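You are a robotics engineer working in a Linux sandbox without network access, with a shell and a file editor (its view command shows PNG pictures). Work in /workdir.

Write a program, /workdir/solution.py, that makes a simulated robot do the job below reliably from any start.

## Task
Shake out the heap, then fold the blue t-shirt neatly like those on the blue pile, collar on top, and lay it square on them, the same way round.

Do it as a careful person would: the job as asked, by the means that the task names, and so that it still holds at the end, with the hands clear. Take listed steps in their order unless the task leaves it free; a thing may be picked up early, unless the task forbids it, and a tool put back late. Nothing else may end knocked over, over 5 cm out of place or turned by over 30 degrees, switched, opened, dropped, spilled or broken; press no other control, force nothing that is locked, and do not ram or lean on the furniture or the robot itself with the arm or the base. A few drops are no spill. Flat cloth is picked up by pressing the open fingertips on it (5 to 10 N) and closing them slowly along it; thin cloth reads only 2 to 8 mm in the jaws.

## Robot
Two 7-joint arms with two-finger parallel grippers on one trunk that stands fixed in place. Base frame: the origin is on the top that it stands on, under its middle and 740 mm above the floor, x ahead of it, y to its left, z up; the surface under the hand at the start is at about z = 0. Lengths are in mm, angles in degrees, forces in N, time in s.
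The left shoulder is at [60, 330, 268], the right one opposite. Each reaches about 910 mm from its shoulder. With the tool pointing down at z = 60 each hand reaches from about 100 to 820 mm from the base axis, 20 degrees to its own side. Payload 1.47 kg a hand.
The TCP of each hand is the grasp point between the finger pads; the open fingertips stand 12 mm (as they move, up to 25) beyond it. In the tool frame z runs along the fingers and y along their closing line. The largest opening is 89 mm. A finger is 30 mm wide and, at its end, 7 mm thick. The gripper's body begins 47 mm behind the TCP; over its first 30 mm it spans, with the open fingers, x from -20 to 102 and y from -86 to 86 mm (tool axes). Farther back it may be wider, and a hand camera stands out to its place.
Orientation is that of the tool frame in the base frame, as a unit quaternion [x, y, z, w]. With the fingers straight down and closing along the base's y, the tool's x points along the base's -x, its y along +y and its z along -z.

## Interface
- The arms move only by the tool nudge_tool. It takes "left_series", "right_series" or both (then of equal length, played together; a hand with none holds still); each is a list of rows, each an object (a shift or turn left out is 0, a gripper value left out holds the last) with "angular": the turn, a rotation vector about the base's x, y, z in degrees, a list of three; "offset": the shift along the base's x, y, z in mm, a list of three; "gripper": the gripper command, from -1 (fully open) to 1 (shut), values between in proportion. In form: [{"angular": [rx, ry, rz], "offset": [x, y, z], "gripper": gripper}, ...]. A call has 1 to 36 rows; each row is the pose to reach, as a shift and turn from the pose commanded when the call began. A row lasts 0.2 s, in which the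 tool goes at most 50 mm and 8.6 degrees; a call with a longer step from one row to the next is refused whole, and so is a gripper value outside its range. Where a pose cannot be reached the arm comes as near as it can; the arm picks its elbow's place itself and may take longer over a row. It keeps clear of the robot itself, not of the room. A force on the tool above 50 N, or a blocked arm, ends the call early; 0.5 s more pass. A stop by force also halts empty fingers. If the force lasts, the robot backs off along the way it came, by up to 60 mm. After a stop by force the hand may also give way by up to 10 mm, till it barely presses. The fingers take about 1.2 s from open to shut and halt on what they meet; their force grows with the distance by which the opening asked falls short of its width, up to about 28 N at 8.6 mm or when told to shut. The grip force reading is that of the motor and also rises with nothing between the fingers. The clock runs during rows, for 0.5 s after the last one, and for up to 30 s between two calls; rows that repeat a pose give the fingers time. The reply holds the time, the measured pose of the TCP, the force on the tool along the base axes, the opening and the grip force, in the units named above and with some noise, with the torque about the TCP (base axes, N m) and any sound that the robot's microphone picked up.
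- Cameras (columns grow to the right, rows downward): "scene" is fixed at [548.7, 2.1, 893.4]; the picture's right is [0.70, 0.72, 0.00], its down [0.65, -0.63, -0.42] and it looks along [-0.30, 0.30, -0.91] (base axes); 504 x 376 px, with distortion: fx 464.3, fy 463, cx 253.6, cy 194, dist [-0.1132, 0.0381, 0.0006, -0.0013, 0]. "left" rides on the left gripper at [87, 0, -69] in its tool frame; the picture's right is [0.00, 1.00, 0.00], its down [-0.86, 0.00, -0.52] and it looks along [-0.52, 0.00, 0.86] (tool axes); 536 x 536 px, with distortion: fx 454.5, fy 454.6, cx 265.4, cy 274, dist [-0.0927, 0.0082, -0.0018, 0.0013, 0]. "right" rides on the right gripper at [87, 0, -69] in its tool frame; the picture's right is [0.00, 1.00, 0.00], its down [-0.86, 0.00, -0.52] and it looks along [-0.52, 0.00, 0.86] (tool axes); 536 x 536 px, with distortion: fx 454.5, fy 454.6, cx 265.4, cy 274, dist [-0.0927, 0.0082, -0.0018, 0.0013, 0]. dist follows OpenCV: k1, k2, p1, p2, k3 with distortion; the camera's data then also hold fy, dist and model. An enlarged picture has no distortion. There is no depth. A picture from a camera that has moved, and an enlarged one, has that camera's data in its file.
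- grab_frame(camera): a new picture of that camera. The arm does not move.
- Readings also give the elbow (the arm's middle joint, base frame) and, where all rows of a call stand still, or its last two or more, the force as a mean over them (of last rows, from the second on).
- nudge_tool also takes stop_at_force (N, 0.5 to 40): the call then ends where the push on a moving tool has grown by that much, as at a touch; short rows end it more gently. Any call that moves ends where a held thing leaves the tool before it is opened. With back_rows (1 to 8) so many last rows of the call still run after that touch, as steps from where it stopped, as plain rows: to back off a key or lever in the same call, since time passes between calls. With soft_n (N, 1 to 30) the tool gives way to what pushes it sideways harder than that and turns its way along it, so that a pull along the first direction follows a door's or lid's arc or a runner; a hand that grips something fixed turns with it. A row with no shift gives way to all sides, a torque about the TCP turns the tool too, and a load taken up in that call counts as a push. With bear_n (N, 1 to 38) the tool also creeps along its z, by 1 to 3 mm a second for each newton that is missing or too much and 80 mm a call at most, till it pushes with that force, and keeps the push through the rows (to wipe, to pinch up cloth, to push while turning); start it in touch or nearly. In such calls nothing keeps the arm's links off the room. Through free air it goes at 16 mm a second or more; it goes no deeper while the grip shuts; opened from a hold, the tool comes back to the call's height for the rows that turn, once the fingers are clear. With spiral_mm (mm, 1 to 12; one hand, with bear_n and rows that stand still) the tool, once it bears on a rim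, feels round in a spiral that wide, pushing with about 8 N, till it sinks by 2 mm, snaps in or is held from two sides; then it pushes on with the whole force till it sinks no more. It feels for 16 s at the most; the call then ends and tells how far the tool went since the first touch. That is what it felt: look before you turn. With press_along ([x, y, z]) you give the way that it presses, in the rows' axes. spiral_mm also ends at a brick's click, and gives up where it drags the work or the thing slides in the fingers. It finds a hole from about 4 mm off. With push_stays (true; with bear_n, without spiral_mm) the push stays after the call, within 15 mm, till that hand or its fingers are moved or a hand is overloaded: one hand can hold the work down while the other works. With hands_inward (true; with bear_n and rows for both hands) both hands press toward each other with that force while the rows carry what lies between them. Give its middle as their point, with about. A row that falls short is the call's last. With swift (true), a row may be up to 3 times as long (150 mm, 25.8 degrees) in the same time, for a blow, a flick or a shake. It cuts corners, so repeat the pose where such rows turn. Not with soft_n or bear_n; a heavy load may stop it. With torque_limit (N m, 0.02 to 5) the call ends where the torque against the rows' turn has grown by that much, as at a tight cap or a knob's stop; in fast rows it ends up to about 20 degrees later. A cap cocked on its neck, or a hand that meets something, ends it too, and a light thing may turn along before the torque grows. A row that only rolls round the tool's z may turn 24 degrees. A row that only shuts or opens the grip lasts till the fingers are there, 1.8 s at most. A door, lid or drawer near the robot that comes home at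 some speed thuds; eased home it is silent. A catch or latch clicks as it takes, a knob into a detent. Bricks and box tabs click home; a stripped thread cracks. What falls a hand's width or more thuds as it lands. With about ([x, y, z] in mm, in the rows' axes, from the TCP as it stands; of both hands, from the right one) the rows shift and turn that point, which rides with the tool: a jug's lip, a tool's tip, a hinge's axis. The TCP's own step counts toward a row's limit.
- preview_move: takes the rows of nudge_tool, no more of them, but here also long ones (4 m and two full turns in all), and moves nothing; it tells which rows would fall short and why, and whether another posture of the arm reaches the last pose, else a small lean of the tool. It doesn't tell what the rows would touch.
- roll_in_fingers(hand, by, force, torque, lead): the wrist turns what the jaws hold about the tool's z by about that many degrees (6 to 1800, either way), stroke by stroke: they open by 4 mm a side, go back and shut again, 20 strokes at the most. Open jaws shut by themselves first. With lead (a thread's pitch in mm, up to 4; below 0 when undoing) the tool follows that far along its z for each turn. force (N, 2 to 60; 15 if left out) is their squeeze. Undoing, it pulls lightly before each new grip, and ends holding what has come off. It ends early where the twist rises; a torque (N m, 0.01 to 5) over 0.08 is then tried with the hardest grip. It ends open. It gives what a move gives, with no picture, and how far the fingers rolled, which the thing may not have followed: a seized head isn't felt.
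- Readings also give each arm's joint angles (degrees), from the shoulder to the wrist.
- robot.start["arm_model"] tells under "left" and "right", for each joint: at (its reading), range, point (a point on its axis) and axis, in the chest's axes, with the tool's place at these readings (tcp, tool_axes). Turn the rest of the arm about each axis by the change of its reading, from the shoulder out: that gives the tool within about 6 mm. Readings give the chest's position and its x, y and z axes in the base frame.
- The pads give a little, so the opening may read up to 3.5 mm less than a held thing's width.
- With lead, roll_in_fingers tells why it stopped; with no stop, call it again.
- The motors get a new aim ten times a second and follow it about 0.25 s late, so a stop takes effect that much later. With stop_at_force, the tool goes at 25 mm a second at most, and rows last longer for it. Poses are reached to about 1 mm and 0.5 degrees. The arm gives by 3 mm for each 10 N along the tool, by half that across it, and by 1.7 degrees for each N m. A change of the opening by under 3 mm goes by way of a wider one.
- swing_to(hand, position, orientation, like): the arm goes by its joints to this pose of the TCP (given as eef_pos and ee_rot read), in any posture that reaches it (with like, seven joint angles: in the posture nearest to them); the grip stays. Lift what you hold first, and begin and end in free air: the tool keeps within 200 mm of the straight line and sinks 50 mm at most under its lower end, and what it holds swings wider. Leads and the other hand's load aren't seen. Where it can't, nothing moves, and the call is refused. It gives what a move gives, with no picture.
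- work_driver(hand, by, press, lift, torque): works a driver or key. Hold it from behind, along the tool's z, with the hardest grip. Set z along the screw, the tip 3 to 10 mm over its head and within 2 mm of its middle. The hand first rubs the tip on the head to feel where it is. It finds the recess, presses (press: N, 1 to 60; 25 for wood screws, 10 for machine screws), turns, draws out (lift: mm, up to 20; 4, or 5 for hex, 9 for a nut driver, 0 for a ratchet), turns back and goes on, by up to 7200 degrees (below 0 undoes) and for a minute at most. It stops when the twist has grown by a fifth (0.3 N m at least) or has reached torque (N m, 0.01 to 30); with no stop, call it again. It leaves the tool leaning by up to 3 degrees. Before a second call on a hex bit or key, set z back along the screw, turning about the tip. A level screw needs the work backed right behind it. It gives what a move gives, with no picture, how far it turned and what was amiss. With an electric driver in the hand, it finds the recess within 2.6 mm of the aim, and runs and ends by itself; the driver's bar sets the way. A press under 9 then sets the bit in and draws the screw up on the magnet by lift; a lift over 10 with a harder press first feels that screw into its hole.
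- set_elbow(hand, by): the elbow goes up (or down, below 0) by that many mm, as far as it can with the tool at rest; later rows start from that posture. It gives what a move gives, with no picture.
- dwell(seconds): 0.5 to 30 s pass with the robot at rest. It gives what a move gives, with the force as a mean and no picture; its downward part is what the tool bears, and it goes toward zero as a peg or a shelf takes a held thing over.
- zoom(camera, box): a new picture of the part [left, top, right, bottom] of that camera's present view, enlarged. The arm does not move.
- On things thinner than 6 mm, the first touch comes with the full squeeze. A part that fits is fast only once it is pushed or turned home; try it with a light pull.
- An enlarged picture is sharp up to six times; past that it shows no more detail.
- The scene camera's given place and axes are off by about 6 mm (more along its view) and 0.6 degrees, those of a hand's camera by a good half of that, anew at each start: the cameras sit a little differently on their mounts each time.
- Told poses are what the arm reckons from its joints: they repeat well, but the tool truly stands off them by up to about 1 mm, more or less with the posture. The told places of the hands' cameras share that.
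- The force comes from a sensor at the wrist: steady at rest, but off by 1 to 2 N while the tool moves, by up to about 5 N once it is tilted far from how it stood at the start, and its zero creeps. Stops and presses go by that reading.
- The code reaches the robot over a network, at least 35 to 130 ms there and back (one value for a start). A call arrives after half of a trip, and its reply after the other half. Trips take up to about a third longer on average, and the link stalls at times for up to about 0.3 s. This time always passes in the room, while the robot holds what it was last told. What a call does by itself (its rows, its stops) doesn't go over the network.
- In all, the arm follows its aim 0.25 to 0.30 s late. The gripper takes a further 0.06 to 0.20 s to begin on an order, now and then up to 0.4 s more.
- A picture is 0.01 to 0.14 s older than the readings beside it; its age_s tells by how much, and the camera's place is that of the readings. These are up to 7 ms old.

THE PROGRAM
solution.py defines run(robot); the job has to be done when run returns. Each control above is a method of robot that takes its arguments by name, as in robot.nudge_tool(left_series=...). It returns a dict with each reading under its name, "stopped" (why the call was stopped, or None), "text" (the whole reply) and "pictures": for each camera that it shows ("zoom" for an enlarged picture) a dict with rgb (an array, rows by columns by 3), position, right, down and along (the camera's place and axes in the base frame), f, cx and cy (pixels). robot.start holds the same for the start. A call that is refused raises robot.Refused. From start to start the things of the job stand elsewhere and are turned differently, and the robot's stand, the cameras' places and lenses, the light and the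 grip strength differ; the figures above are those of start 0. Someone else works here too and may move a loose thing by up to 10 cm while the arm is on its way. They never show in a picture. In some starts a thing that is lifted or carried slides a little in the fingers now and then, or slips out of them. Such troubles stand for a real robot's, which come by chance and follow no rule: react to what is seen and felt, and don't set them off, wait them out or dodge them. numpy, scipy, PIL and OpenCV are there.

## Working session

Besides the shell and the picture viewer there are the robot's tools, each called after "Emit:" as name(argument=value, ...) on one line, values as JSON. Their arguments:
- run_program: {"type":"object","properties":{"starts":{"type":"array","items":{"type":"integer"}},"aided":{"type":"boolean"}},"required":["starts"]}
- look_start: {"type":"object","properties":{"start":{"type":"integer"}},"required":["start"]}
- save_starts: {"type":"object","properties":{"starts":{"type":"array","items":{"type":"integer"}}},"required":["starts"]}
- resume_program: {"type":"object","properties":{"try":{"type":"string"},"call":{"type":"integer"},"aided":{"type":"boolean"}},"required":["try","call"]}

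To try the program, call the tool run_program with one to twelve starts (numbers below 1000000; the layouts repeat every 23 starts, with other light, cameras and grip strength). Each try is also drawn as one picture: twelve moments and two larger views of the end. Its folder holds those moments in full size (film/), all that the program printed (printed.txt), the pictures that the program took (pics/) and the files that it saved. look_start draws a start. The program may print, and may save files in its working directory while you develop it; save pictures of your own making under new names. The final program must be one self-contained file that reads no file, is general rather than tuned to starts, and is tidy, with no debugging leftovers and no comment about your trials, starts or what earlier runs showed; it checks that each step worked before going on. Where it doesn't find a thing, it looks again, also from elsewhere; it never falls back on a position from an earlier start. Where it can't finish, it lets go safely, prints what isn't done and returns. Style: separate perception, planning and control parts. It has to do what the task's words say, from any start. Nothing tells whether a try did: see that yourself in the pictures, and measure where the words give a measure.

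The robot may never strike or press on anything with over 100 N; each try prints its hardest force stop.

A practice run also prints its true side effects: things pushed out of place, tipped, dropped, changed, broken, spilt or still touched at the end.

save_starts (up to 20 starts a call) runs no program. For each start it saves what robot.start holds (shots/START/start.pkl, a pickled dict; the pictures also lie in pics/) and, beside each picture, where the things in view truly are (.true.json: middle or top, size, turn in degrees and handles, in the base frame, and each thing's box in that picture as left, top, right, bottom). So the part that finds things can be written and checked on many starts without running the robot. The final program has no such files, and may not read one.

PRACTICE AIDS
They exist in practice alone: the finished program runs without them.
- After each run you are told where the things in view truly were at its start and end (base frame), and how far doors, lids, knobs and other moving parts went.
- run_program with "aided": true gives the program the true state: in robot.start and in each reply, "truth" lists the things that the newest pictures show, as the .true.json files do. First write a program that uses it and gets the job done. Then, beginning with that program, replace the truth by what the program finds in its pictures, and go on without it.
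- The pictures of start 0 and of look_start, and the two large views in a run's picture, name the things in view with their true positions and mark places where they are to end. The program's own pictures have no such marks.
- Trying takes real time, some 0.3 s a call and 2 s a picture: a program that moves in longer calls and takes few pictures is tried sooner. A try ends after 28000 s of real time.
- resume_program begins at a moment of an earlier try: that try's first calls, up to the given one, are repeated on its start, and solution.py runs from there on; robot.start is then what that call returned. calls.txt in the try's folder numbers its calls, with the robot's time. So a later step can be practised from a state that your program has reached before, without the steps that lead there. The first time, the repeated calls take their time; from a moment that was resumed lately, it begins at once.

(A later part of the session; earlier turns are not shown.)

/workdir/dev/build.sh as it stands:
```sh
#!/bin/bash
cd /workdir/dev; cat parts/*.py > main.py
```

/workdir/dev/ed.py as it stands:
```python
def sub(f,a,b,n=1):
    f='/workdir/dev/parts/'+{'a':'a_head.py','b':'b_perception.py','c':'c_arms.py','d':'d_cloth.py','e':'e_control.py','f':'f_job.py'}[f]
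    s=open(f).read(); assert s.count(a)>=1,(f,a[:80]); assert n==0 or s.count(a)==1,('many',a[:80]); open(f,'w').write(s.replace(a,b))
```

```bash
cd /workdir/dev; cat parts/d_cloth.py
```

```text
# ---------------------------------------------------------------------------------------------------
# Planning: the cloth
# ---------------------------------------------------------------------------------------------------

PINCH_GAP = 34.0
PINCH_HEIGHT = 6.0
HEM_GRIP = 142.0
SLEEVE_GRIP = 244.0
FOLD_GRIP = 14.0
HEAP_AREA = 45000.0

# Paths of the hands as (s, z) in the frame where the shirt is to lie.
HANG, HANG_SHAKEN = (230, 425), (90, 395)
LAY = [(90, 345), (400, 35), (420, 10)]
RAISE = (230, 475)
FLING = [(270, 465), (-10, 465), (-10, 465), (120, 355), (400, 45), (425, 10)]
SHORT_FLING = [(270, 465), (70, 465), (70, 465), (140, 345), (400, 45), (425, 10)]


@dataclass
class Workplace:
    """Where the shirt is to lie, and on which side of it (+1 or -1 in t) the left hand works."""
    frame: Frame
    left_side: int
    margin: float
    outline: np.ndarray


class Room:
    """A quick planar model of where cloth may lie and of where a hand can work."""

    def __init__(self, planner, pile, things):
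        self.arms, self.table, self.pile = planner.arms, planner.table, pile
        self.things = cKDTree(np.vstack([things, [(1e4, 1e4)]]))
        self.posts = [arm.shoulder[:2] for arm in self.arms.values()] + [MAST.centres[0, :2]]
        self.pile_hand = min(HANDS, key=lambda hand: norm(pile.centre - self.arms[hand].shoulder[:2]))

    def margin(self, points):
        return np.min([self.table.inside(points) - 10, self.pile.distance(points) - 10,
                       self.things.query(points, distance_upper_bound=150)[0] - 30]
                      + [norm(points - post) - 75 for post in self.posts], 0)

    def reach(self, hand, xy, z):
        arm = self.arms[hand]
        base = arm.shoulder[:2]
        radius = norm(xy - base)
        outward = (xy - base) / radius[:, None]
        out, up = radius - arm.wrist_aside, z + 25 + arm.wrist_behind - arm.shoulder[2]
        span = np.hypot(out, up)
        bend = np.arccos(np.clip((arm.upper_arm ** 2 + span ** 2 - arm.forearm ** 2) / (2 * arm.upper_arm * span), -1, 1))
        elbow = base + outward * (arm.upper_arm * np.cos(np.arctan2(up, out) + bend))[:, None]
        return np.min([arm.upper_arm + arm.forearm - 10 - span, radius - 215,
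                       self.table.wall_distance(xy) - 85, self.table.wall_distance(base + outward * out[:, None]) - 125,
                       self.table.wall_distance(elbow) - 120, self.beside(hand, xy, MAST.centres[0, :2]) - 85,
                       norm(xy - MAST.centres[0, :2]) - 125,
                       norm(xy - self.arms[other(hand)].shoulder[:2]) - 170], 0)

    def beside(self, hand, xy, points):
        """How far points lie from the line between a shoulder and its hand."""
        base = self.arms[hand].shoulder[:2]
        share = np.clip(((points - base) * (xy - base)).sum(-1) / norm(xy - base) ** 2, 0, 1)
        return norm(base + share[:, None] * (xy - base) - points)

    def both(self, left, right, z):
        """The margin with the two hands at places, their arms not crossed."""
        apart = np.minimum(self.beside("left", left, right), self.beside("right", right, left))
        (lx, ly), (rx, ry) = (left - self.arms["right"].shoulder[:2]).T, (right - self.arms["right"].shoulder[:2]).T
        (ax, ay), (bx, by) = (left - self.arms["left"].shoulder[:2]).T, (right - self.arms["left"].shoulder[:2]).T
        crossed = (rx * ly - ry * lx < 0) & (bx * ay - by * ax < 0)
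        return np.min([self.reach("left", left, z), self.reach("right", right, z), np.where(crossed, -200, apart - 100)], 0)


class WorkplaceFinder:
    """Rates all places and headings on the table."""

    def __init__(self, room):
        self.room = room
        middles = np.stack(np.meshgrid(np.arange(100, 700, 20.0), np.arange(-500, 500, 20.0)), -1).reshape(-1, 2)
        middles = middles[room.table.inside(middles) > 200]
        self.angles = np.repeat(np.arange(0, 360, 7.5), len(middles))
        self.origins = np.tile(middles, (48, 1)) - SHIRT_LENGTH / 2 * direction(self.angles)

    def at(self, s, t):
        return self.origins + s * direction(self.angles) + t * direction(self.angles + 90)

    def both(self, left, right, z):
        return self.room.both(self.at(*left), self.at(*right), z)

    def either(self, moves):
        """The margin of two-handed moves (first place, second place, z), whichever hand takes which."""
        return np.maximum(np.min([self.both(a, b, z) for a, b, z in moves], 0),
                          np.min([self.both(b, a, z) for a, b, z in moves], 0))

    def free(self, outline):
        points = [self.at(s, t) for share in (1, 0.4) for s, t in densify(outline * [1.0, share], 60 / share)]
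        return self.room.margin(np.array(points)).min(0)

    def best(self, outline, margins, half_span, path):
        """The best place with the left hand on either side, the better first; a far worse one is left out."""
        places, room = [], self.free(outline)
        for side in (1, -1):
            rated = np.array([room] + margins + [self.both((s, side * half_span), (s, -side * half_span), z) for s, z in path])
            i = np.argmin(np.exp(-np.clip(rated, -300, 300) / 15).sum(0))
            frame = Frame(self.origins[i], self.angles[i])
            places.append(Workplace(frame, side, float(rated[:, i].min()), frame.world(outline)))
        places.sort(key=lambda place: -place.margin)
        return [place for place in places if place.margin > min(-10.0, places[0].margin - 10)]

    def for_shaking(self):
        outline = np.array([(120, -170), (430, -260), (430, 260), (120, 170)])
        return self.best(outline, [], SLEEVE_GRIP, [HANG, HANG_SHAKEN] + LAY)

    def for_folding(self):
        to_pile = self.room.pile.frame.at(-150, 0) - self.at(225, 0)
        facing_pile = -(to_pile * direction(self.angles)).sum(-1) / np.maximum(norm(to_pile), 150)
        margins = [self.room.reach(self.room.pile_hand, self.at(225, 0), 0), 30 + 25 * facing_pile,
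                   self.either([((s, 72), (s, -72), 10) for s in (425, 40)])]
        margins += [self.either([((120, side * 225), (415, side * 150), 0), ((120, -side * 50), (415, 0), 10)])
                    for side in (1, -1)]
        return self.best(OUTLINE, margins, HEM_GRIP, [RAISE] + FLING)


@dataclass
class Grip:
    """Where to pinch: the place, the heading from the edge into the cloth, the opening and the tips' height.

    The hand creeps inward as it shuts, by as much as the inner finger is not to pull at the top layer.
    """
    xy: np.ndarray
    inward: float
    gap: float = PINCH_GAP
    z: float = PINCH_HEIGHT
    lean: tuple = (0.0, 0.0)
    creep: float = 0.0

    def pose(self, xy=None, z=None, turn=0.0, gap=0.0):
        return fingertips(self.xy if xy is None else xy, self.z if z is None else z, self.inward + turn, gap, self.lean)


def with_leans(grips):
    """The grips as they are, then with the hands leaning to either side, which gains room and reach."""
    for leans in sorted(itertools.product((0, 18, -18), repeat=len(grips)), key=np.count_nonzero):
        yield [replace(grip, lean=lean * direction(grip.inward + 90)) for grip, lean in zip(grips, leans)]


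def approach_steps(grips):
    return [Step(tuple(g.pose(z=HOVER - 20, gap=g.gap) for g in grips)), Step(tuple(g.pose(gap=g.gap) for g in grips))]


def release_steps(last, gap, wipes=()):
    """Open, stroke the edges flat along the wipes, and rise."""
    steps = [Step(tuple(p.moved(gap=gap) for p in last.poses), least_rows=3)]
    pairs = list(itertools.zip_longest(steps[0].poses, wipes, fillvalue=np.zeros(2)))
    if wipes:
        steps.append(Step(tuple(p.moved(wipe, 15, gap=gap) for p, wipe in pairs)))
    return steps + [Step(tuple(p.moved(1.5 * wipe, max(90, HOVER - p.position[2]), gap=gap) for p, wipe in pairs))]


def end_grips(patch):
    """Grips at the two ends of the cloth."""
    axis = np.linalg.eigh(np.cov(patch.points.T))[1][:, 1]
    return [Grip(patch.extreme(sign * axis, 12) - 5 * sign * axis, heading(-sign * axis)) for sign in (1, -1)]


def edge_grip(patch, point):
    inward = heading(patch.points[norm(patch.points - point) < 45].mean(0) - point)
    return Grip(point + 8 * direction(inward), inward)


def corner_grips(patch, dice):
    """Pairs of grips at corners, in an order of chance that favours those that a hem or a seam may join."""
    def unlike_hem(pair):
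        length = norm(pair[0].xy - pair[1].xy)
        hollow = np.abs(patch.depth_at(np.linspace(pair[0].xy, pair[1].xy, 9))).max()
        return abs(length - 290) + 2 * min(hollow, 60) + dice.uniform(0, 120)

    pairs = itertools.combinations([edge_grip(patch, corner) for corner in patch.corners()], 2)
    return sorted(([a, b] for a, b in pairs if 140 < norm(a.xy - b.xy) < 2 * SLEEVE_GRIP), key=unlike_hem)[:4]


def shoulder_grips(patch, chest):
    """Grips at the outermost points on both sides of a frame on the chest."""
    s, t = chest.local(patch.outline).T
    return [edge_grip(patch, patch.outline[np.argmax(side * t - 2 * np.maximum(0, np.abs(s + 15) - 30))]) for side in (1, -1)]


def drawn_along(points, start, way):
    """Where points of cloth come to lie when it is drawn from a place: each trails as if on a string."""
    rays = points - start - way
    return start + way + rays * np.minimum(1.0, norm(points - start) / np.maximum(norm(rays), 1e-6))[:, None]


def drag_ways(patch, wanted, goal, room):
    """Pairs of a grip and a way to draw it; first those that bring two wanted grips into reach and crumple least."""
    rim, targets = patch.outline[::15], np.array([grip.xy for grip in wanted])

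    def cost(option):
        grip, way = option
        moved, pair = drawn_along(rim, grip.xy, way), drawn_along(targets, grip.xy, way)
        crumpled = (norm(rim - grip.xy) - norm(moved - grip.xy - way)).mean()
        ground = room.margin(grip.xy + np.outer(np.linspace(0.3, 1, 8), way)).min()
        return (-min(60.0, room.both(pair, pair[::-1], 120).max()) + 0.2 * norm(pair.mean(0) - goal) + 2 * crumpled
                + 5 * max(0.0, 50 - ground) - 2 * min(0.0, room.margin(moved).min()) + 0.2 * norm(way))

    ways = [length * direction(angle) for length in (80, 140, 210) for angle in range(0, 360, 30)]
    grips = wanted + [edge_grip(patch, corner) for corner in patch.corners() if patch.area > HEAP_AREA]
    return sorted(itertools.product(grips, ways), key=cost)[:40]


class Carry:
    """Poses of two grips, the left hand's first, that hold the shirt between them across a workplace."""

    def __init__(self, grips, place):
        self.grips, self.place = grips, place
        line = grips[0].xy - grips[1].xy
        self.middle, self.half = grips[0].xy - line / 2, norm(line) / 2
        self.line = 90 + wrap(heading(line) - 90)
        self.turn = 90 + wrap(place.frame.angle + 90 * place.left_side - 90) - self.line

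    def step(self, middle, z, share=1.0, **options):
        arm = self.half * direction(self.line + share * self.turn)
        grips = [replace(grip, lean=np.multiply(grip.lean, 1 - share)) for grip in self.grips]
        return Step(tuple(grip.pose(middle + sign * arm, z, share * self.turn) for grip, sign in zip(grips, (1, -1))),
                    **options)

    def through(self, path, **options):
        return [self.step(self.place.frame.at(s, 0), z, **options) for s, z in path]

    def shake(self):
        return self.through([HANG_SHAKEN, HANG_SHAKEN, HANG, HANG] * 3, pace=149.0, swift=True)


@dataclass
class Fold:
    """Pinched edges carried inward by their travels, on arcs about the crease, and drawn apart to stay taut."""
    grips: list
    travels: list
    landing: float
    tension: float = 0.0
    reaching: float = 0.0

    @property
    def wipes(self):
        return [18.0 * direction(grip.inward) for grip in self.grips]

    def leaning(self):
        return [replace(self, grips=grips) for grips in with_leans(self.grips)]

    def parts(self):
        return [replace(self, grips=[grip], travels=[travel]) for grip, travel in zip(self.grips, self.travels)]

    def steps(self, deeper=(0.0, 0.0)):
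        """The steps, for pinches that were set so much deeper into the cloth than planned."""
        steps, apart = [], self.tension * unit(self.grips[0].xy - self.grips[-1].xy)
        for angle in (30, 60, 90, 120, 150, 170, 180):
            poses = []
            for grip, travel, depth, sign in zip(self.grips, self.travels, deeper, (1, -1)):
                ahead = depth + 14 + (travel - 2 * depth - 14) * (1 - np.cos(np.radians(angle))) / 2
                rise = (travel - 6) / 2 * np.sin(np.radians(angle)) * (0.85 if travel > 200 else 1.0)
                xy = grip.xy + ahead * direction(grip.inward) + sign * apart * min(1.0, angle / 60)
                lean = grip.lean + self.reaching * angle / 180 * direction(grip.inward)
                poses.append(replace(grip, lean=lean).pose(xy, rise + self.landing * angle / 180))
            steps.append(Step(tuple(poses), least_rows=2))
        return steps


def sleeve_fold(patch, frame):
    """Fold the sleeves that lie out in along the side seams."""
    grips, travels = [], []
    for side in (1, -1):
        deep = frame.local(patch.view.xy[patch.depth > 11]) * [1, side]
        upper = deep[deep[:, 0] < 230]
        s, t = upper[upper[:, 1] > upper[:, 1].max() - 8].mean(0)
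        if t > SHIRT_HALF_WIDTH + 22:
            grips.append(Grip(frame.at(s, side * t), frame.angle - 90 * side))
            travels.append(2 * (t - SHIRT_HALF_WIDTH) - 16 + np.interp(t, (180, 225), (20, 0)))
    print("sleeves", [frame.local(g.xy).round().tolist() for g in grips])  # dbg
    return Fold(grips, travels, 12.0)


def side_fold(patch, frame, side, width):
    """Fold a side in by its shoulder and its hem corner, toward a strip of a width that tapers to the hem."""
    inward = frame.angle - 90 * side
    hem = edge_along(patch, frame.at(300, side * 130), frame.angle) + 300
    shoulder, corner = [(s, edge_along(patch, frame.at(s, 0), inward + 180) - 10) for s in (110, hem - 25)]
    opposite = np.mean([edge_along(patch, frame.at(s, 0), inward) for s in (110, 180, 250)])
    crease = width / 2 + (np.clip(width / 2 - opposite, -8, 8) if opposite < 120 else 0.0)
    return Fold([Grip(frame.at(s, side * t), inward) for s, t in (shoulder, corner)],
                [2 * (shoulder[1] - crease) - 7, corner[1] + SHIRT_HALF_WIDTH - 2 * crease - 24], 12.0)


def half_folds(patch, strip):
    """Ways to fold a strip by its shoulders over its hem; the hands lean apart and ahead to get room."""
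    frame, sides = strip.frame, (1, -1)
    for reaching, lean in itertools.product((0, 12, 24), (11, 17)):
        t = min(72.0, strip.width / 2 - 13)
        starts = [100 - edge_along(patch, frame.at(100, side * t), frame.angle + 180, 6) + 14 for side in sides]
        grips = [Grip(frame.at(s, side * t), frame.angle, 44.0, 8.0, -side * lean * frame.across)
                 for s, side in zip(starts, sides)]
        yield Fold(grips, [max(strip.length, SHIRT_LENGTH - 11) - 2 * s for s in starts], 24.0, 6.0, reaching)


def turning_steps(grips):
    """Lift a flat shirt by grips at one side and lay it down in the same place on its other face."""
    return [Step(tuple(grip.pose(grip.xy + ahead * direction(grip.inward), z) for grip in grips))
            for ahead, z in ((0, 60), (190, 430), (70, 345), (340, 35), (360, 10))]


class Tow:
    """Draws a folded shirt by its fold over the table and up onto the pile, from the collar's end.

    It is never let hang, for its sides would spring open. Like a trailer it turns about a point behind the hand.
    """

    TRAIL = 150.0
    HEIGHT = 35.0

    def __init__(self, bundle, pile):
        self.bundle, self.pile, frame = bundle, pile, bundle.frame
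        xy = frame.at(bundle.length - FOLD_GRIP, 0)
        self.at_pile = pile.distance(xy) < 40
        self.grip = Grip(xy, frame.angle + 180, 44.0, 9.0 + self.at_pile * (pile.height + 8), creep=18.0)

    def bundle_at(self, xy, yaw):
        """Where the shirt lies when the hand that draws it is at a place."""
        ahead = Frame(xy, yaw - 90)
        return replace(self.bundle, frame=Frame(ahead.at(FOLD_GRIP - self.bundle.length, 0), ahead.angle))

    def track(self, run_up, lead_out, lead_in):
        """The turning point's frames on a Bezier curve from where it lies to a place before the pile."""
        start, goal = self.grip.xy - self.TRAIL * self.bundle.frame.along, self.pile.frame.at(-run_up, 0)
        knots = np.array([start, start + lead_out * self.bundle.frame.along, goal - lead_in * self.pile.frame.along, goal])
        k = np.linspace(0, 1, 200)[:, None]
        points = np.hstack([(1 - k) ** 3, 3 * k * (1 - k) ** 2, 3 * k * k * (1 - k), k ** 3]) @ knots
        headings = [self.bundle.frame.angle, *map(heading, np.diff(points, axis=0)[1:]), self.pile.frame.angle]
        angles = np.degrees(np.unwrap(np.radians(headings)))
        progress = np.r_[0, np.cumsum(norm(np.diff(points, axis=0)) / 50 + np.abs(np.diff(angles)) / 15)]
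        picks = np.linspace(0, progress[-1], int(progress[-1]) + 2)
        return [Frame(np.array([x, y]), angle)
                for x, y, angle in zip(*(np.interp(picks, progress, values) for values in (*points.T, angles)))]

    def tracks(self, room):
        """Tracks, first those with clear ground, easy reach, little turning and a straight run at the pile."""
        if self.at_pile:
            return [[]]
        body = Box(Frame(np.array([self.TRAIL + FOLD_GRIP - self.bundle.length, 0]), 0), self.bundle.length - 40, self.bundle.width)
        outline, rated = densify(body.corners(), 60), []
        for run_up, *leads in itertools.product((70, 100, 140, 180, 220, 280), *[(15, 60, 110, 160, 220, 320)] * 2):
            frames = self.track(run_up, *leads)
            turns = np.abs(np.diff([frame.angle for frame in frames]))
            twisting = np.maximum(0, turns - 0.6 * norm(np.diff([frame.origin for frame in frames], axis=0))).sum()
            ground = room.margin(np.vstack([frame.world(outline) for frame in frames[1:-3] or frames])).min()
            reach = room.reach(room.pile_hand, np.array([frame.at(self.TRAIL, 0) for frame in frames]), self.HEIGHT).min()
            rated.append((twisting + 0.3 * turns.sum() + 0.6 * max(0, 180 - run_up) - 4 * min(0.0, ground + 10) - 6 * min(0.0, reach - 10), frames))
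        return [frames for _, frames in sorted(rated, key=lambda option: option[0])[:8]]

    def steps_onto_pile(self, track):
        """The steps along a track and over the pile; the last one sets the fold down."""
        start, pile = self.bundle.frame.angle, self.pile
        path = [(frame.at(self.TRAIL, 0), frame.angle - start) for frame in track]
        turn = path[-1][1] if path else wrap(pile.frame.angle - start)
        now = pile.frame.local(path[-1][0] if path else self.grip.xy)[0]
        end = (pile.length + self.bundle.length) / 2 - FOLD_GRIP - 4
        path += [(pile.frame.at(s, 0), turn) for s in (-30, 70) if s > now + 15]
        heights = [np.interp(pile.distance(xy), (-70, 30, 130), (pile.height + 80, pile.height + 60, self.HEIGHT)) for xy, _ in path]
        return [Step((self.grip.pose(xy, z, yaw),), 28.0) for (xy, yaw), z in zip(path, heights)] + [
            Step((self.grip.pose(pile.frame.at(max(now, end - 25), 0), pile.height + 45, turn),), 25.0),
            Step((self.grip.pose(pile.frame.at(end, 0), pile.height + 20, turn),), 15.0)]

    def steps_along(self, track):
        """The steps along a track that ends on the table."""
        start, last = self.bundle.frame.angle, track[-1]
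        return [Step((self.grip.pose(frame.at(self.TRAIL + ahead, 0), z, frame.angle - start),), 28.0)
                for frame, ahead, z in [(frame, 0, self.HEIGHT) for frame in track] + [(last, 15, 14.0)]]


def ways_off_pile(patch, pile, goal):
    """A grip at the near end of the cloth on the pile, with steps that bring it to a goal; the highest way first."""
    end, before = patch.extreme(-pile.frame.along, 15) + 12 * pile.frame.along, pile.frame.at(-150, 0)
    grip = Grip(end, pile.frame.angle, 44.0, 9.0 + (pile.height + 8) * (pile.distance(end) < 30))
    for top, beyond in itertools.product((400, 280, 160), (120, 0)):
        path = (end, 0.6 * top), (before, top), (goal, top), (goal + beyond * unit(goal - before), 30)
        yield grip, [Step((grip.pose(xy, z),)) for xy, z in path]


def smoothing_steps(frame, z, gaps, drift=0.0):
    """The fingertips at a frame's origin, opening across it and drifting aside by a share of that."""
    return [Step((fingertips(frame.at(0, drift * (gap - gaps[0])), z, frame.angle + 90, gap),)) for gap in gaps]
```

```bash
cd /workdir/dev; sed -n 1,270p parts/f_job.py
```

```text
# ---------------------------------------------------------------------------------------------------
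# The job
# ---------------------------------------------------------------------------------------------------

class Job:
    """Each stage looks at the shirt, does one thing to it and names the stage that comes next."""

    ROUNDS = 70

    def __init__(self, robot):
        self.robot = robot
        self.planner = ArmPlanner(robot.start)
        self.hands = Hands(robot, self.planner)
        self.ground = Ground()
        self.pile = self.region = self.patch = self.frame = self.workplaces = self.towed = None
        self.shakes = self.drags = self.sleeve_folds = self.smoothings = 0
        self.last_held = np.full((2, 2), 1e4)
        self.on_pile = False
        self.survey_shots, self.areas_flung = [], []
        self.open_sides = ()
        self.dice = np.random.default_rng(0)

    def run(self):
        stage, setbacks = self.survey, 0
        for _ in range(self.ROUNDS):
            try:
                stage, setbacks = stage(), 0
            except Setback as setback:
                print(f"Setback: {setback}")
                self.let_go()
                setbacks += 1
                if setbacks == 3 and stage != self.survey:
                    stage, setbacks = self.start_over("the last step failed three times"), 0
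            if stage is None:
                return True
        return False

    def start_over(self, reason):
        print(f"Starting over: {reason}.")
        self.shakes, self.areas_flung, self.towed = self.shakes + 1, [], None
        return self.take_off if self.on_pile else self.spread

    # Looking

    def view(self, region, height=0.0, cell=2.0):
        hand, goals = self.planner.viewpoint(region, self.hands.stances())
        self.hands.travel(goals)
        self.hands.set_gaps({hand: OPEN})
        shot, half = self.hands.shot(hand), np.ptp(region, axis=0).max() / 2 + 110
        self.ground.add(shot)
        return hand, TopView(shot, (region.min(0) + region.max(0)) / 2, half, height, cell)

    def look_round(self):
        """Pictures all round, for which only the wrists turn."""
        shots = [self.hands.shot(camera) for camera in ("scene",) + HANDS]
        for hand in HANDS:
            arm, joints = self.planner.arms[hand], self.hands.stances()[hand].joints
            rolls = sorted(wrap(joints[6] + np.array([120.0, 240.0])).clip(-165, 165), key=lambda r: abs(r - joints[6]))
            for roll in rolls:
                self.hands.swing(hand, arm.stance(np.r_[joints[:6], roll]))
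                shots.append(self.hands.shot(hand))
        for shot in shots:
            self.ground.add(shot)
        return shots

    def ground_in(self, view, with_pile=False):
        """The part of a view that shows the table, without the pile unless that is asked for."""
        allowed = self.planner.table.inside(view.xy) > (-80 if with_pile else -20)
        if self.pile is not None and not with_pile:
            share = (self.pile.height - view.height) / (view.camera[2] - view.height)
            on_top = view.xy + share * (view.camera[:2] - view.xy)
            allowed &= (self.pile.distance(view.xy) > 18) & (self.pile.distance(on_top) > 18)
        return allowed

    def cloth_in(self, view, with_pile=False):
        return view.patches(self.ground_in(view, with_pile))

    def survey(self):
        self.pile = None
        shots = self.look_round()
        self.survey_shots += shots
        self.planner.table = find_table(self.survey_shots[:35])
        print("table", [(round(heading(n)), round(o)) for n, o in self.planner.table.edges], len(self.planner.table.walls))  # dbg
        patches = [p for shot in shots for p in self.cloth_in(TopView(shot, (400, 100), 650, 30.0, 2.5))]
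        piles = [box for box in map(folded_shirt, patches) if box is not None]
        if not piles:
            piles = [Box(Frame(p.emblem.mean(0) - [110, 0], 0), 220, 220, 30.0)
                     for p in sorted(patches, key=lambda p: -len(p.emblem))[:1] if len(p.emblem) > 100]
        if not piles:
            self.look_elsewhere()
            raise Setback("the pile is not in sight")
        self.pile = piles[0]
        self.measure_pile(with_height=True)
        self.region = self.search(shots)
        return self.spread

    def look_elsewhere(self):
        """Bring a camera over some other part of the table, for the next look round."""
        spots = self.dice.uniform((150, -450), (650, 450), (40, 2))
        self.view(surroundings(spots[self.planner.table.inside(spots).clip(0, 120).argmax()][None], 100))

    def search(self, shots):
        """The region of the largest piece of cloth, other than the pile, that the shots show."""
        patches = [p for shot in shots for p in self.cloth_in(TopView(shot, (400, 100), 650, 10.0, 4.0))]
        if not patches:
            self.look_elsewhere()
            raise Setback("the shirt is not in sight")
        return surroundings(max(patches, key=lambda p: p.area * (1.0 if p.whole else 0.5)).outline, 35)

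    def measure_pile(self, with_height=False):
        for margin in (45, 130):
            hand, view = self.view(densify(self.pile.corners(margin), 50), self.pile.height, 1.5)
            found = [p for p in self.cloth_in(view, with_pile=True) if p.whole and folded_shirt(p)]
            if found:
                break
        else:
            raise Setback("the pile is not where it was")
        patch = min(found, key=lambda p: norm(p.centre - self.pile.centre))
        if with_height:
            patch = self.at_true_height(hand, patch)
        self.pile = self.planner.pile = folded_shirt(patch)
        self.workplaces = None
        print("pile", self.pile.centre.round(), round(self.pile.frame.angle, 1), round(self.pile.length), round(self.pile.width), round(self.pile.height))  # dbg

    def at_true_height(self, hand, patch):
        """The pile's patch redrawn at its own height, which a second view from beside the first gives."""
        def redrawn(shot, height):
            found = self.cloth_in(TopView(shot, patch.centre, 220, height, 1.5), with_pile=True)
            found = [p for p in found if 0.8 < len(p.emblem) / len(patch.emblem) < 1.25]
            if not found:
                raise Setback("the pile could not be measured")
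            return min(found, key=lambda p: norm(p.centre - patch.centre))

        points = lifted(surroundings(patch.emblem, 40), patch.view.height)
        self.hands.follow([Step({hand: self.planner.beside(hand, self.hands.stances(), self.hands.pose(hand), points)})])
        height = emblem_height(patch, redrawn(self.hands.shot(hand), patch.view.height))
        return redrawn(patch.view.shot, height)

    def shirt(self):
        """The shirt as it lies now."""
        for attempt in range(4):
            if self.patch is not None:
                break
            if self.region is None:
                self.region = self.search(self.look_round())
            patches = self.cloth_in(self.view(self.region, 4.0)[1])
            if not patches:
                self.region = None
            elif patches[0].whole or attempt == 3:
                self.patch, self.region = patches[0], surroundings(patches[0].outline, 35)
            else:
                self.region = surroundings(patches[0].outline, 60)
        if self.patch is None:
            raise Setback("the shirt is not in sight")
        return self.patch

    def room(self):
        return Room(self.planner, self.pile, self.ground.things(self.planner.table))

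    def places(self):
        """The workplaces for shaking and for folding, on ground that has been seen to be clear."""
        for _ in range(3 if self.workplaces is None else 0):
            finder = WorkplaceFinder(self.room())
            self.workplaces = {"shake": finder.for_shaking(), "fold": finder.for_folding()}
            regions = [surroundings(places[0].outline, 30) for places in self.workplaces.values()]
            print("places", len(self.ground.things(self.planner.table)), [(p.frame.origin.round().tolist(), p.frame.angle, round(p.margin)) for ps in self.workplaces.values() for p in ps], [round(self.ground.share_unseen(r), 2) for r in regions])  # dbg
            unseen = max(regions, key=self.ground.share_unseen)
            if self.ground.share_unseen(unseen) < 0.12:
                break
            self.view(unseen)
        return self.workplaces

    # Handling

    def best_of(self, options):
        """Of (grips, steps, hands, extra) options, the first that can be done with ease, else the easiest."""
        best = None
        for grips, steps, choices, extra in options:
            plan = self.planner.plan(approach_steps(grips) + steps + release_steps(steps[-1], 30.0),
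                                     self.hands.stances(), choices)
            print("  plan", plan.hands, plan.turns, round(max(plan.margin, -999)))  # dbg
            if plan.margin > (best[1].margin if best else -8) and self.planner.can_begin(plan, self.hands.stances()):
                best = grips, plan, extra
                if plan.margin > 5:
                    break
        return best

    def set_out(self, plan, gaps):
        goals = self.planner.first_stances(plan, self.hands.stances())
        self.hands.set_gaps(dict(zip(plan.hands, gaps)))
        self.hands.travel(goals)

    def grasp(self, grips, plan):
        """Bring the hands over the grips, see that the cloth is still there, and pinch it."""
        patch, self.patch = self.shirt(), None
        self.set_out(plan, [grip.gap for grip in grips])
        for hand, grip in zip(plan.hands, grips):
            view = TopView(self.hands.shot(hand), grip.xy, 70, patch.view.height)
            if differs(patch, view, self.ground_in(view, self.on_pile) & (norm(view.xy - grip.xy) < 60)):
                self.region = surroundings(patch.outline, 100)
                raise Setback("the cloth has been moved")
        return self.hands.take(plan.assign(approach_steps(grips))[1].poses, dict(zip(plan.hands, grips)))

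    def let_go(self):
        """Lower what the hands hold, open them and lift them clear."""
        self.patch = None
        shut = [hand for hand in HANDS if self.hands.gaps[hand] < 10]
        poses = {hand: self.hands.pose(hand) for hand in shut if self.hands.opening(hand) > Hands.HOLDING}
        try:
            if poses:
                floor = {hand: 45 + self.pile.height * (self.pile.distance(p.position[:2]) < 40) for hand, p in poses.items()}
                self.region = None
                self.hands.follow([Step({hand: p.moved(z=min(0.0, floor[hand] - p.position[2])) for hand, p in poses.items()})])
        except Setback as setback:
            print(f"Setback: {setback}")
        try:
            self.hands.set_gaps({hand: PINCH_GAP for hand in shut})
            self.hands.rise()
        except Setback as setback:
            print(f"Setback: {setback}")

    # Spreading

    def spread(self):
        self.places()
        patch = self.shirt()
        hem = find_hem(patch) if self.shakes else None
        print("spread: area", round(patch.area / 1000), "hem", hem and round(hem[1]), "print", patch.shows_print())  # dbg
        if self.areas_flung and self.lies_flat(patch):
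            if not patch.shows_print():
                self.open_sides, self.sleeve_folds = (1, -1), 0
                return self.fold_sleeves
            self.turn_over(patch)
        elif hem is None:
            self.shake_out(patch, patch.print_frame())
        elif patch.area < max(self.areas_flung, default=0) + 4000:
            self.shake_out(patch, Frame(hem[0].at(-320, 0), hem[0].angle))
        else:
            self.fling(patch, *hem)
        return self.spread

    def lies_flat(self, patch):
        self.frame, misfit = fit_shirt(patch, self.frame)
        length = self.frame.local(patch.outline)[:, 0].max()
        print("  flat? length", round(length), "misfit", round(misfit, 1), self.frame)  # dbg
        return misfit < 6.5 and length > SHIRT_LENGTH - 45 and patch.area > 122000

    def is_new(self, grips):
        """Whether the grips differ from those of the last shake."""
        return any(norm(self.last_held - grip.xy).min() > 70 for grip in grips)

    def shake_out(self, patch, chest=None):
        """Take the cloth at two places, draw it taut, shake it and lay it down."""
        heaped, again = patch.area < HEAP_AREA, self.shakes > 0
        pairs = ([] if heaped or not again else corner_grips(patch, self.dice)) + [end_grips(patch)]
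        pairs = [pair for pair in pairs if self.is_new(pair)] or pairs
        if chest and patch.area > 78000 and self.is_new(shoulder_grips(patch, chest)):
            pairs = [shoulder_grips(patch, chest)] + pairs * (self.drags > 1)
        places = self.places()["shake"] + self.places()["fold"] * again

        def options():
            leaning = list(with_leans(pairs[0]))[1:]
            for pair, place, order in itertools.product(pairs + leaning, places, (1, -1)):
                carry = Carry(pair[::order], place)
                carry.half -= 8 * (not heaped)
                lift = [carry.step(carry.middle, 125, 0.0)]
                carry.half += np.clip(185 - carry.half, 0, 60) * (heaped and not again)
                lift += carry.through([HANG])
                narrow = carry.through(LAY + [HANG]) * again
                carry.half = SLEEVE_GRIP
```

```bash
cd /workdir/dev; sed -n 271,520p parts/f_job.py; cat devrun.py; cat ../solution.py
```

```text
                wide = carry.through([HANG]) + carry.shake() + carry.through(LAY)
                yield carry.grips, lift + narrow + wide, [HANDS], (lift, carry)

        found = self.best_of(options())
        if found is None:
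            return self.drag(pairs[0])
        grips, plan, (lift, carry) = found
        self.grasp(grips, plan)
        self.shakes, self.drags, self.areas_flung = self.shakes + 1, 0, []
        self.hands.follow(plan.assign(lift))
        self.hands.check_hold(HANDS)
        if min(map(self.hands.opening, HANDS)) < Hands.FIRM:
            carry.half -= 25
        self.hands.follow(plan.assign(carry.through([HANG], pace=20.0)), stop_at_force=2.7)
        carry.half = norm(self.hands.pose("left").position - self.hands.pose("right").position) / 2
        self.hands.follow(plan.assign(carry.shake() + carry.through(LAY)))
        self.hands.release(HANDS, 30.0)
        self.last_held = np.array([self.hands.pose(hand).position[:2] for hand in HANDS])
        self.region = carry.place.frame.world(densify(np.array([(90, -190), (460, -300), (460, 300), (90, 190)]), 50))

    def drag(self, wanted):
        """Draw the cloth with one hand, so that two wanted grips come into reach."""
        middle = self.places()["fold"][0].frame.at(230, 0)

        def options():
            for grip, way in drag_ways(self.patch, wanted, middle, self.room()):
                steps = [Step((grip.pose(z=40),)), Step((grip.pose(grip.xy + way, 30),)), Step((grip.pose(grip.xy + way, 12),))]
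                yield [grip], steps, None, (steps, way)

        found = self.best_of(options())
        if found is None:
            raise Setback("the cloth is out of reach")
        grips, plan, (steps, way) = found
        outline = self.patch.outline
        self.grasp(grips, plan)
        self.drags, self.last_held = self.drags + 1, drawn_along(self.last_held, grips[0].xy, way)
        self.hands.follow(plan.assign(steps))
        self.hands.release(plan.hands, 30.0)
        self.region = surroundings(np.vstack([outline, drawn_along(outline, grips[0].xy, way)]), 35)

    def fling(self, patch, hem, width):
        """Take the hem by its corners, shake the shirt and throw it out on its front."""
        corners = [Grip(hem.at(edge_along(patch, hem.at(-60, t), hem.angle) - 60 - 8, t), hem.angle + 180)
                   for t in (width / 2 - 18, 18 - width / 2)]
        face_down = -1 if patch.shows_print() else 1

        def options(flip):
            for pair, path, place in itertools.product(with_leans(corners), (FLING, SHORT_FLING), self.places()["fold"]):
                carry = Carry(pair[::flip * place.left_side], place)
                lift = [carry.step(carry.middle, 60, 0.0)]
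                carry.half = min(carry.half + 4, HEM_GRIP)
                lift += [carry.step(place.frame.at(RAISE[0], 0), 225, 0.5)] + carry.through([RAISE])
                throw = carry.through(path, pace=140.0, swift=True)
                yield carry.grips, lift + throw, [HANDS], (place, lift, throw)

        found = self.best_of(options(face_down)) or self.best_of(options(-face_down))
        if found is None:
            return self.drag(corners) if self.drags < 2 else self.shake_out(patch)
        grips, plan, (place, lift, throw) = found
        self.grasp(grips, plan)
        self.drags, self.last_held = 0, np.full((2, 2), 1e4)
        self.hands.follow(plan.assign(lift))
        self.hands.check_hold(HANDS)
        self.hands.follow(plan.assign(throw))
        self.hands.release(HANDS, 30.0, [20.0 * place.frame.along] * 2)
        self.frame = place.frame
        self.areas_flung.append(patch.area)
        self.region = surroundings(place.frame.world(OUTLINE), 35)

    def turn_over(self, patch):
        folds = [fold for side in (1, -1) for fold in side_fold(patch, self.frame, side, self.pile.width).leaning()]
        found = self.best_of((fold.grips, turning_steps(fold.grips), None, None) for fold in folds)
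        if found is None:
            return self.shake_out(patch)
        grips, plan, _ = found
        self.grasp(grips, plan)
        self.areas_flung = []
        self.hands.follow(plan.assign(turning_steps(grips)))
        self.hands.release(plan.hands, 30.0)

    # Folding

    def fold(self, folds, by_parts=()):
        """Do the first of the folds that is in reach; failing that, the parts one after the other."""
        found = self.best_of((fold.grips, fold.steps(), None, fold) for fold in folds)
        if found is not None:
            grips, plan, fold = found
            self.hands.follow(plan.assign(fold.steps(self.grasp(grips, plan))))
            self.hands.release(plan.hands, 22.0, fold.wipes)
        elif by_parts:
            for part in by_parts:
                self.fold(part.leaning())
        else:
            raise Setback("the edge to be folded is out of reach")

    def still_flat(self, patch):
        self.frame, misfit = fit_shirt(patch, self.frame, self.open_sides)
        print("side: misfit", round(misfit, 1), self.frame)  # dbg
        return misfit < 9 and not patch.shows_print()

    def fold_sleeves(self):
        patch = self.shirt()
        if not self.still_flat(patch):
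            return self.start_over("the shirt no longer lies flat")
        fold = sleeve_fold(patch, self.frame)
        if not fold.grips:
            return self.fold_side
        self.sleeve_folds += 1
        if self.sleeve_folds > 3:
            return self.start_over("a sleeve does not stay folded in")
        self.fold([fold], fold.parts())
        return self.fold_sleeves

    def fold_side(self):
        patch = self.shirt()
        if not self.still_flat(patch):
            return self.start_over("the shirt no longer lies flat")
        fold = side_fold(patch, self.frame, self.open_sides[0], self.pile.width + 4)
        self.fold(fold.leaning(), fold.parts())
        self.open_sides = self.open_sides[1:]
        return self.fold_side if self.open_sides else self.fold_half

    def fold_half(self):
        patch = self.shirt()
        strip = fit_box(patch, self.frame.angle)
        frame = strip.frame
        print("half: strip", round(strip.length), round(strip.width), "out", round(strip.distance(patch.outline).max()), [(s, round(edge_along(patch, frame.at(s, 0), frame.angle + 90)), round(edge_along(patch, frame.at(s, 0), frame.angle - 90))) for s in (60, 130, 200, 300, 400)])  # dbg
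        flaw = shape_flaw(patch, strip, SHIRT_LENGTH, self.pile.width + 4)
        if flaw:
            return self.start_over(flaw)
        self.fold(half_folds(patch, strip))
        self.region = densify(Box(Frame(frame.at(strip.length / 2, 0), frame.angle), strip.length / 2, strip.width).corners(50), 50)
        return self.transfer

    # Stacking

    def transfer(self):
        if self.on_pile:
            self.patch = self.pile_top()
            return self.tow(self.towed)
        if self.towed is None or self.pile.distance(self.towed.corners()).min() > 80:
            self.measure_pile()
        patch = self.shirt()
        bundle = folded_shirt(patch)
        if bundle is None:
            print("transfer: none")  # dbg
            return self.start_over("the last fold went awry")
        print("transfer: bundle", round(bundle.length), round(bundle.width), "out", round(bundle.distance(patch.outline).max()), "emblem", len(patch.emblem) and bundle.frame.local(patch.emblem.mean(0)).round(), len(patch.emblem) * 4)  # dbg
        flaw = shape_flaw(patch, bundle, self.pile.length + 6, self.pile.width + 11)
        return self.start_over(flaw) if flaw else self.tow(bundle)

    def tow(self, bundle):
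        """Draw the folded shirt onto the pile, or a part of the way if that takes more than one grip."""
        tow = Tow(bundle, self.pile)
        tracks = tow.tracks(self.room())

        def best(ways):
            return self.best_of(([tow.grip], steps, None, steps) for steps in ways)

        whole = best(map(tow.steps_onto_pile, tracks))
        found = whole or best(tow.steps_along(track[:len(track) // parts])
                              for parts in (2, 3, 5) for track in tracks if len(track) > 3 * parts)
        if found is None:
            raise Setback("the pile is out of reach")
        grips, plan, steps = found
        self.grasp(grips, plan)
        try:
            self.hands.follow(plan.assign(steps[:-1]))
            self.hands.check_hold(plan.hands)
            self.hands.follow(plan.assign(steps[-1:]), stop_at_force=2.5)
        finally:
            end = self.hands.pose(plan.hands[0])
            self.towed = tow.bundle_at(end.position[:2], end.yaw - plan.turns[0])
            self.region = densify(self.towed.corners(50), 50)
            self.on_pile, self.smoothings = self.pile.distance(end.position[:2]) < 25, 0
        self.hands.release(plan.hands, 35.0)
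        return self.inspect if whole else self.transfer

    def pile_top(self):
        """The cloth that lies on the pile, together with the pile."""
        for margin in (45, 150):
            view = self.view(densify(self.pile.corners(margin), 50), self.pile.height + 18, 1.5)[1]
            patches = [p for p in self.cloth_in(view, with_pile=True) if p.depth_at(self.pile.centre[None])[0] > 0]
            if patches and (patches[0].whole or margin > 45):
                return patches[0]
        raise Setback("the pile is not where it was")

    def inspect(self):
        patch = self.pile_top()
        stacking = Stacking.of(patch, self.pile)
        if stacking is None:
            return self.start_over("the print does not show")
        box, local = fit_box(patch, self.pile.frame.angle), self.pile.frame.local(patch.outline)  # dbg
        print("inspect: box", round(box.length), round(box.width), round(box.frame.angle - self.pile.frame.angle, 1), "s", local[:, 0].min().round(), (local[:, 0].max() - self.pile.length).round(), "t", (local[:, 1].min() + self.pile.width / 2).round(), (local[:, 1].max() - self.pile.width / 2).round(), "emblem", stacking.emblem.round(), round(len(patch.emblem) * 2.25), "slack", round(stacking.slack), "skew", round(stacking.skew))  # dbg
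        if stacking.slack > 4 and stacking.overhang < 24 and self.smoothings < 2:
            self.smooth(stacking)
            return self.inspect
        return self.start_over(stacking.flaw()) if stacking.flaw() else None

    def smooth(self, stacking):
        """Set the fingertips lightly on both sides of the ridge and spread them, more to the side that has room."""
        frame = Frame(self.pile.frame.world(stacking.emblem + [25 * self.smoothings - 25, 0]), self.pile.frame.angle)
        floor, gap = self.pile.height + 6, np.interp(stacking.slack, (4, 12), (56, 32))
        self.smoothings += 1
        rehearsal = smoothing_steps(frame, HOVER - 20, [gap]) + smoothing_steps(frame, floor, [gap, OPEN])
        plan = self.planner.plan(rehearsal, self.hands.stances())
        if plan.margin < 0:
            return
        hand = plan.hands[0]
        self.set_out(plan, [gap])
        self.hands.follow(plan.assign(smoothing_steps(frame, floor + 42, [gap])))
        touch = plan.assign([replace(rehearsal[1], pace=10.0)])
        self.hands.follow(touch, stop_at_force=2)
        z = floor + self.hands.pose(hand).position[2] - touch[0].poses[hand].position[2]
        print("  contact", round(z - floor))  # dbg
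        self.hands.follow(plan.assign(smoothing_steps(frame, z, [*np.arange(gap, OPEN, 6), OPEN, OPEN, OPEN],
                                                      np.clip(-stacking.aside / 20, -0.4, 0.4))))
        self.hands.rise()

    def take_off(self):
        """Draw the shirt off the pile by its near end and lay it on the table."""
        self.patch = self.pile_top()
        middle = self.places()["shake"][0].frame.at(260, 0)
        found = self.best_of(([grip], steps, None, steps) for grip, steps in ways_off_pile(self.patch, self.pile, middle))
        if found is None:
            raise Setback("the pile is out of reach")
        grips, plan, steps = found
        self.grasp(grips, plan)
        self.hands.follow(plan.assign(steps))
        self.hands.check_hold(plan.hands)
        self.hands.release(plan.hands, 30.0)
        self.on_pile = False
        self.measure_pile()
        self.region = surroundings(np.array([middle]), 230)
        return self.spread


def run(robot):
    if not Job(robot).run():
        print("Not done: the shirt does not lie neatly folded on the pile.")
import os,time,builtins,traceback,shutil,numpy as np
shutil.copy('/workdir/dev/main.py','main_used.py')
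import main
T0=time.time()
def log(*a):
    with open('log.txt','a') as f: builtins.print(*a,file=f)
main.print=lambda *a:log('>>',*a)
def runno(): return int(os.getcwd().split('/')[-1].split('_')[0])
def startno(): return int(os.getcwd().split('start')[-1].split('_')[0])
class Proxy:
    def __init__(s,r): s.r=r; s.start=r.start; s.Refused=r.Refused; s.n=0; s.seen=None; s.tr(r.start)
    def tr(s,l):
        for t in l.get('truth',[]) or []:
            if t['name']=='blue t-shirt':
                k={k:v for k,v in t.items() if k not in('name','box')}
                if k!=s.seen: log('   T',k); s.seen=k
            elif t['name']=='folded blue t-shirt' and t['centre'][2]>25:
                k=(t['centre'],t['yaw'])
                if k!=getattr(s,'pile',None) if 'pile' in s.__dict__ else True: log('   P',k); s.pile=k
    def __getattr__(s,name):
        f=getattr(s.r,name)
        def call(**kw):
            s.n+=1
            try: l=f(**kw)
            except s.r.Refused as e: log(f'#{s.n} {name} REFUSED {e}'); raise
            if name=='grab_frame': log(f'#{s.n} [{time.time()-T0:.0f}] look',kw['camera']); s.tr(l); return l
            extra=[x[:200] for x in l['text'].split('\n') if not any(x.startswith(k) for k in('hardest','stops so','left_','right_','time','chest','left joints','right joints'))]
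            rows=len(kw.get('left_series') or kw.get('right_series') or [])
            st=' '.join(f"{h[0]}{[int(x) for x in l[h+'_eef_pos']]} g{l[h+'_finger_gap']} F{np.linalg.norm(l[h+'_wrist_force']):.0f}" for h in('left','right'))
            j=''
            if name=='swing_to': j=f" {kw['hand'][0]} dq{np.abs(np.array(l[kw['hand']+'_joint angles'])-kw['like']).max():.0f} {[int(x) for x in l[kw['hand']+'_joint angles']]}"
            if extra: j+=f" J{l['left_joint angles']}{l['right_joint angles']}"
            log(f"#{s.n} [{time.time()-T0:.0f}] t={l['time']} {name[:5]} {rows or ''} {[k for k in kw if k in('swift','bear_n','stop_at_force')] or ''} {st}{j} {extra or ''}")
            return l
        return call
def run(robot):
    try:
        import variant; variant.apply(main,runno(),startno(),log)
        main.run(Proxy(robot))
    except variant.Stop: pass
    except Exception: log(traceback.format_exc()); builtins.print(traceback.format_exc()[-300:])
import sys; sys.path.insert(0,'/workdir/dev')
from devrun import run
```

```bash
cd /workdir/dev; cp -r parts parts_v46; cat > /tmp/x.py <<'E'
from ed import sub
sub('d','- 5 * sign * axis','- 2 * sign * axis')
E
PYTHONPATH=. python3 /tmp/x.py; ./build.sh; cat variant.py; sed -i 's/^KIND=.*/KIND={}/' vary.py; (timeout 500 python3 sim.py 1 0 3 5 7 9 11 > /tmp/s1.txt 2>&1 & timeout 500 python3 sim.py 2 1 2 4 8 10 13 > /tmp/s2.txt 2>&1; wait); tail -n 12 /tmp/s1.txt /tmp/s2.txt
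```

```text
import numpy as np,os,re,pickle
class Stop(BaseException): pass
def job_from(m,robot,src,start,call):
    from main import Job,Table,Box,Frame,direction,wrap,heading,surroundings,OUTLINE
    T=open(f'/workdir/runs/{src}/log.txt').read(); T=T[:T.index(f'#{call+1} ')] if f'#{call+1} ' in T else T
    st=pickle.load(open(f'/workdir/shots/{start%23}/start.pkl','rb'))
    for k in('arm_model',):
        if k not in robot.start: robot.start[k]=st[k]
    robot.start['pictures']={**st['pictures'],**robot.start.get('pictures',{})}
    J=Job(robot)
    E=eval(re.findall(r'>> table (\[.*\])',T)[-1]); E=[(direction(a),o) for a,o in E]
    J.planner.table=Table(E,[e for e in E if abs(wrap(heading(e[0])+45))<5] or [E[0]])
    x,y,a,l,w,h=map(float,re.findall(r'>> pile \[\s*(\S+)\s+(\S+)\] (\S+) (\S+) (\S+) (\S+)',T)[-1])
    J.pile=Box(Frame(np.array([x,y])-l/2*direction(a),a),l,w,h)
    f=re.findall(r'>> +(?:side:|flat\?) .*array\(\[\s*(\S+)\s*,\s*(\S+?)\s*\]\), angle=np.float64\((\S+)\)\)',T)[-1]
    J.frame=Frame(np.array([float(f[0]),float(f[1])]),float(f[2])); J.shakes=1; J.areas_flung=[95000]; J.open_sides=(1,-1)
    J.region=surroundings(J.frame.world(OUTLINE),35)
    J.ground.things=lambda t:np.zeros((0,2)); J.ground.share_unseen=lambda p:0
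    return J
def apply(m,run,start,log):
    m.Job.ROUNDS=18
    if os.path.exists('/workdir/dev/resume.py'):
        env={}; exec(open('/workdir/dev/resume.py').read(),env)
        def go(robot):
            J=job_from(m,robot,env['SRC'],start,env['CALL']); env['go'](J)
        m.run=go
    elif os.path.exists('/workdir/dev/vary.py'):
        env={}; exec(open('/workdir/dev/vary.py').read(),env); env['vary'](m,start,log)
==> /tmp/s1.txt <==
L0 s1 True 27s t207 min7 survey spread SHAKEd spread [none] [4] FLING spread OVER spread FLING spread sleeves sleeves side side half transfer inspect
L3 s1 True 34s t201 min-13 survey spread [none] spread SHAKEd spread FLING spread sleeves sleeves side [none] side half transfer inspect
L5 s1 True 42s t239 min6 survey spread [none] spread SHAKEd spread [none] FLING spread OVER spread FLING spread sleeves sleeves side side half transfer inspect
L7 s1 True 27s t214 min9 survey spread SHAKEd spread [none] FLING spread OVER spread FLING spread sleeves sleeves side side half transfer inspect
L9 s1 True 27s t209 min6 survey spread SHAKEd spread [none] FLING spread OVER spread FLING spread sleeves sleeves side side half transfer inspect
L11 s1 True 28s t209 min6 survey spread SHAKEd spread [none] FLING spread OVER spread FLING spread sleeves sleeves side side half transfer inspect

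==> /tmp/s2.txt <==
L1 s2 True 11s t168 min18 survey spread SHAKEu spread FLING spread sleeves sleeves side side half transfer inspect
L2 s2 True 12s t167 min18 survey spread SHAKEu spread FLING spread sleeves sleeves side side half transfer inspect
L4 s2 True 17s t166 min19 survey spread SHAKEu spread FLING spread sleeves sleeves side side half transfer inspect
L8 s2 True 15s t166 min9 survey spread SHAKEu spread FLING spread sleeves sleeves side side half transfer inspect
L10 s2 True 16s t166 min18 survey spread SHAKEu spread FLING spread sleeves sleeves side side half transfer inspect
L13 s2 True 15s t168 min18 survey spread SHAKEu spread FLING spread sleeves sleeves side side half transfer inspect
```

```bash
cd /workdir/dev; sed -i "s/^KIND=.*/KIND={2528:'faceup'}/" vary.py; sed -i 's/>2100/>1800/' vary.py; head -5 vary.py
```

```text
import time,numpy as np,variant
KIND={2528:'faceup'}
def vary(m,start,log):
    kind=KIND.get(start); log('variant',kind); m.Job.ROUNDS=40; T0=time.time(); once=[True]
    def first():
```

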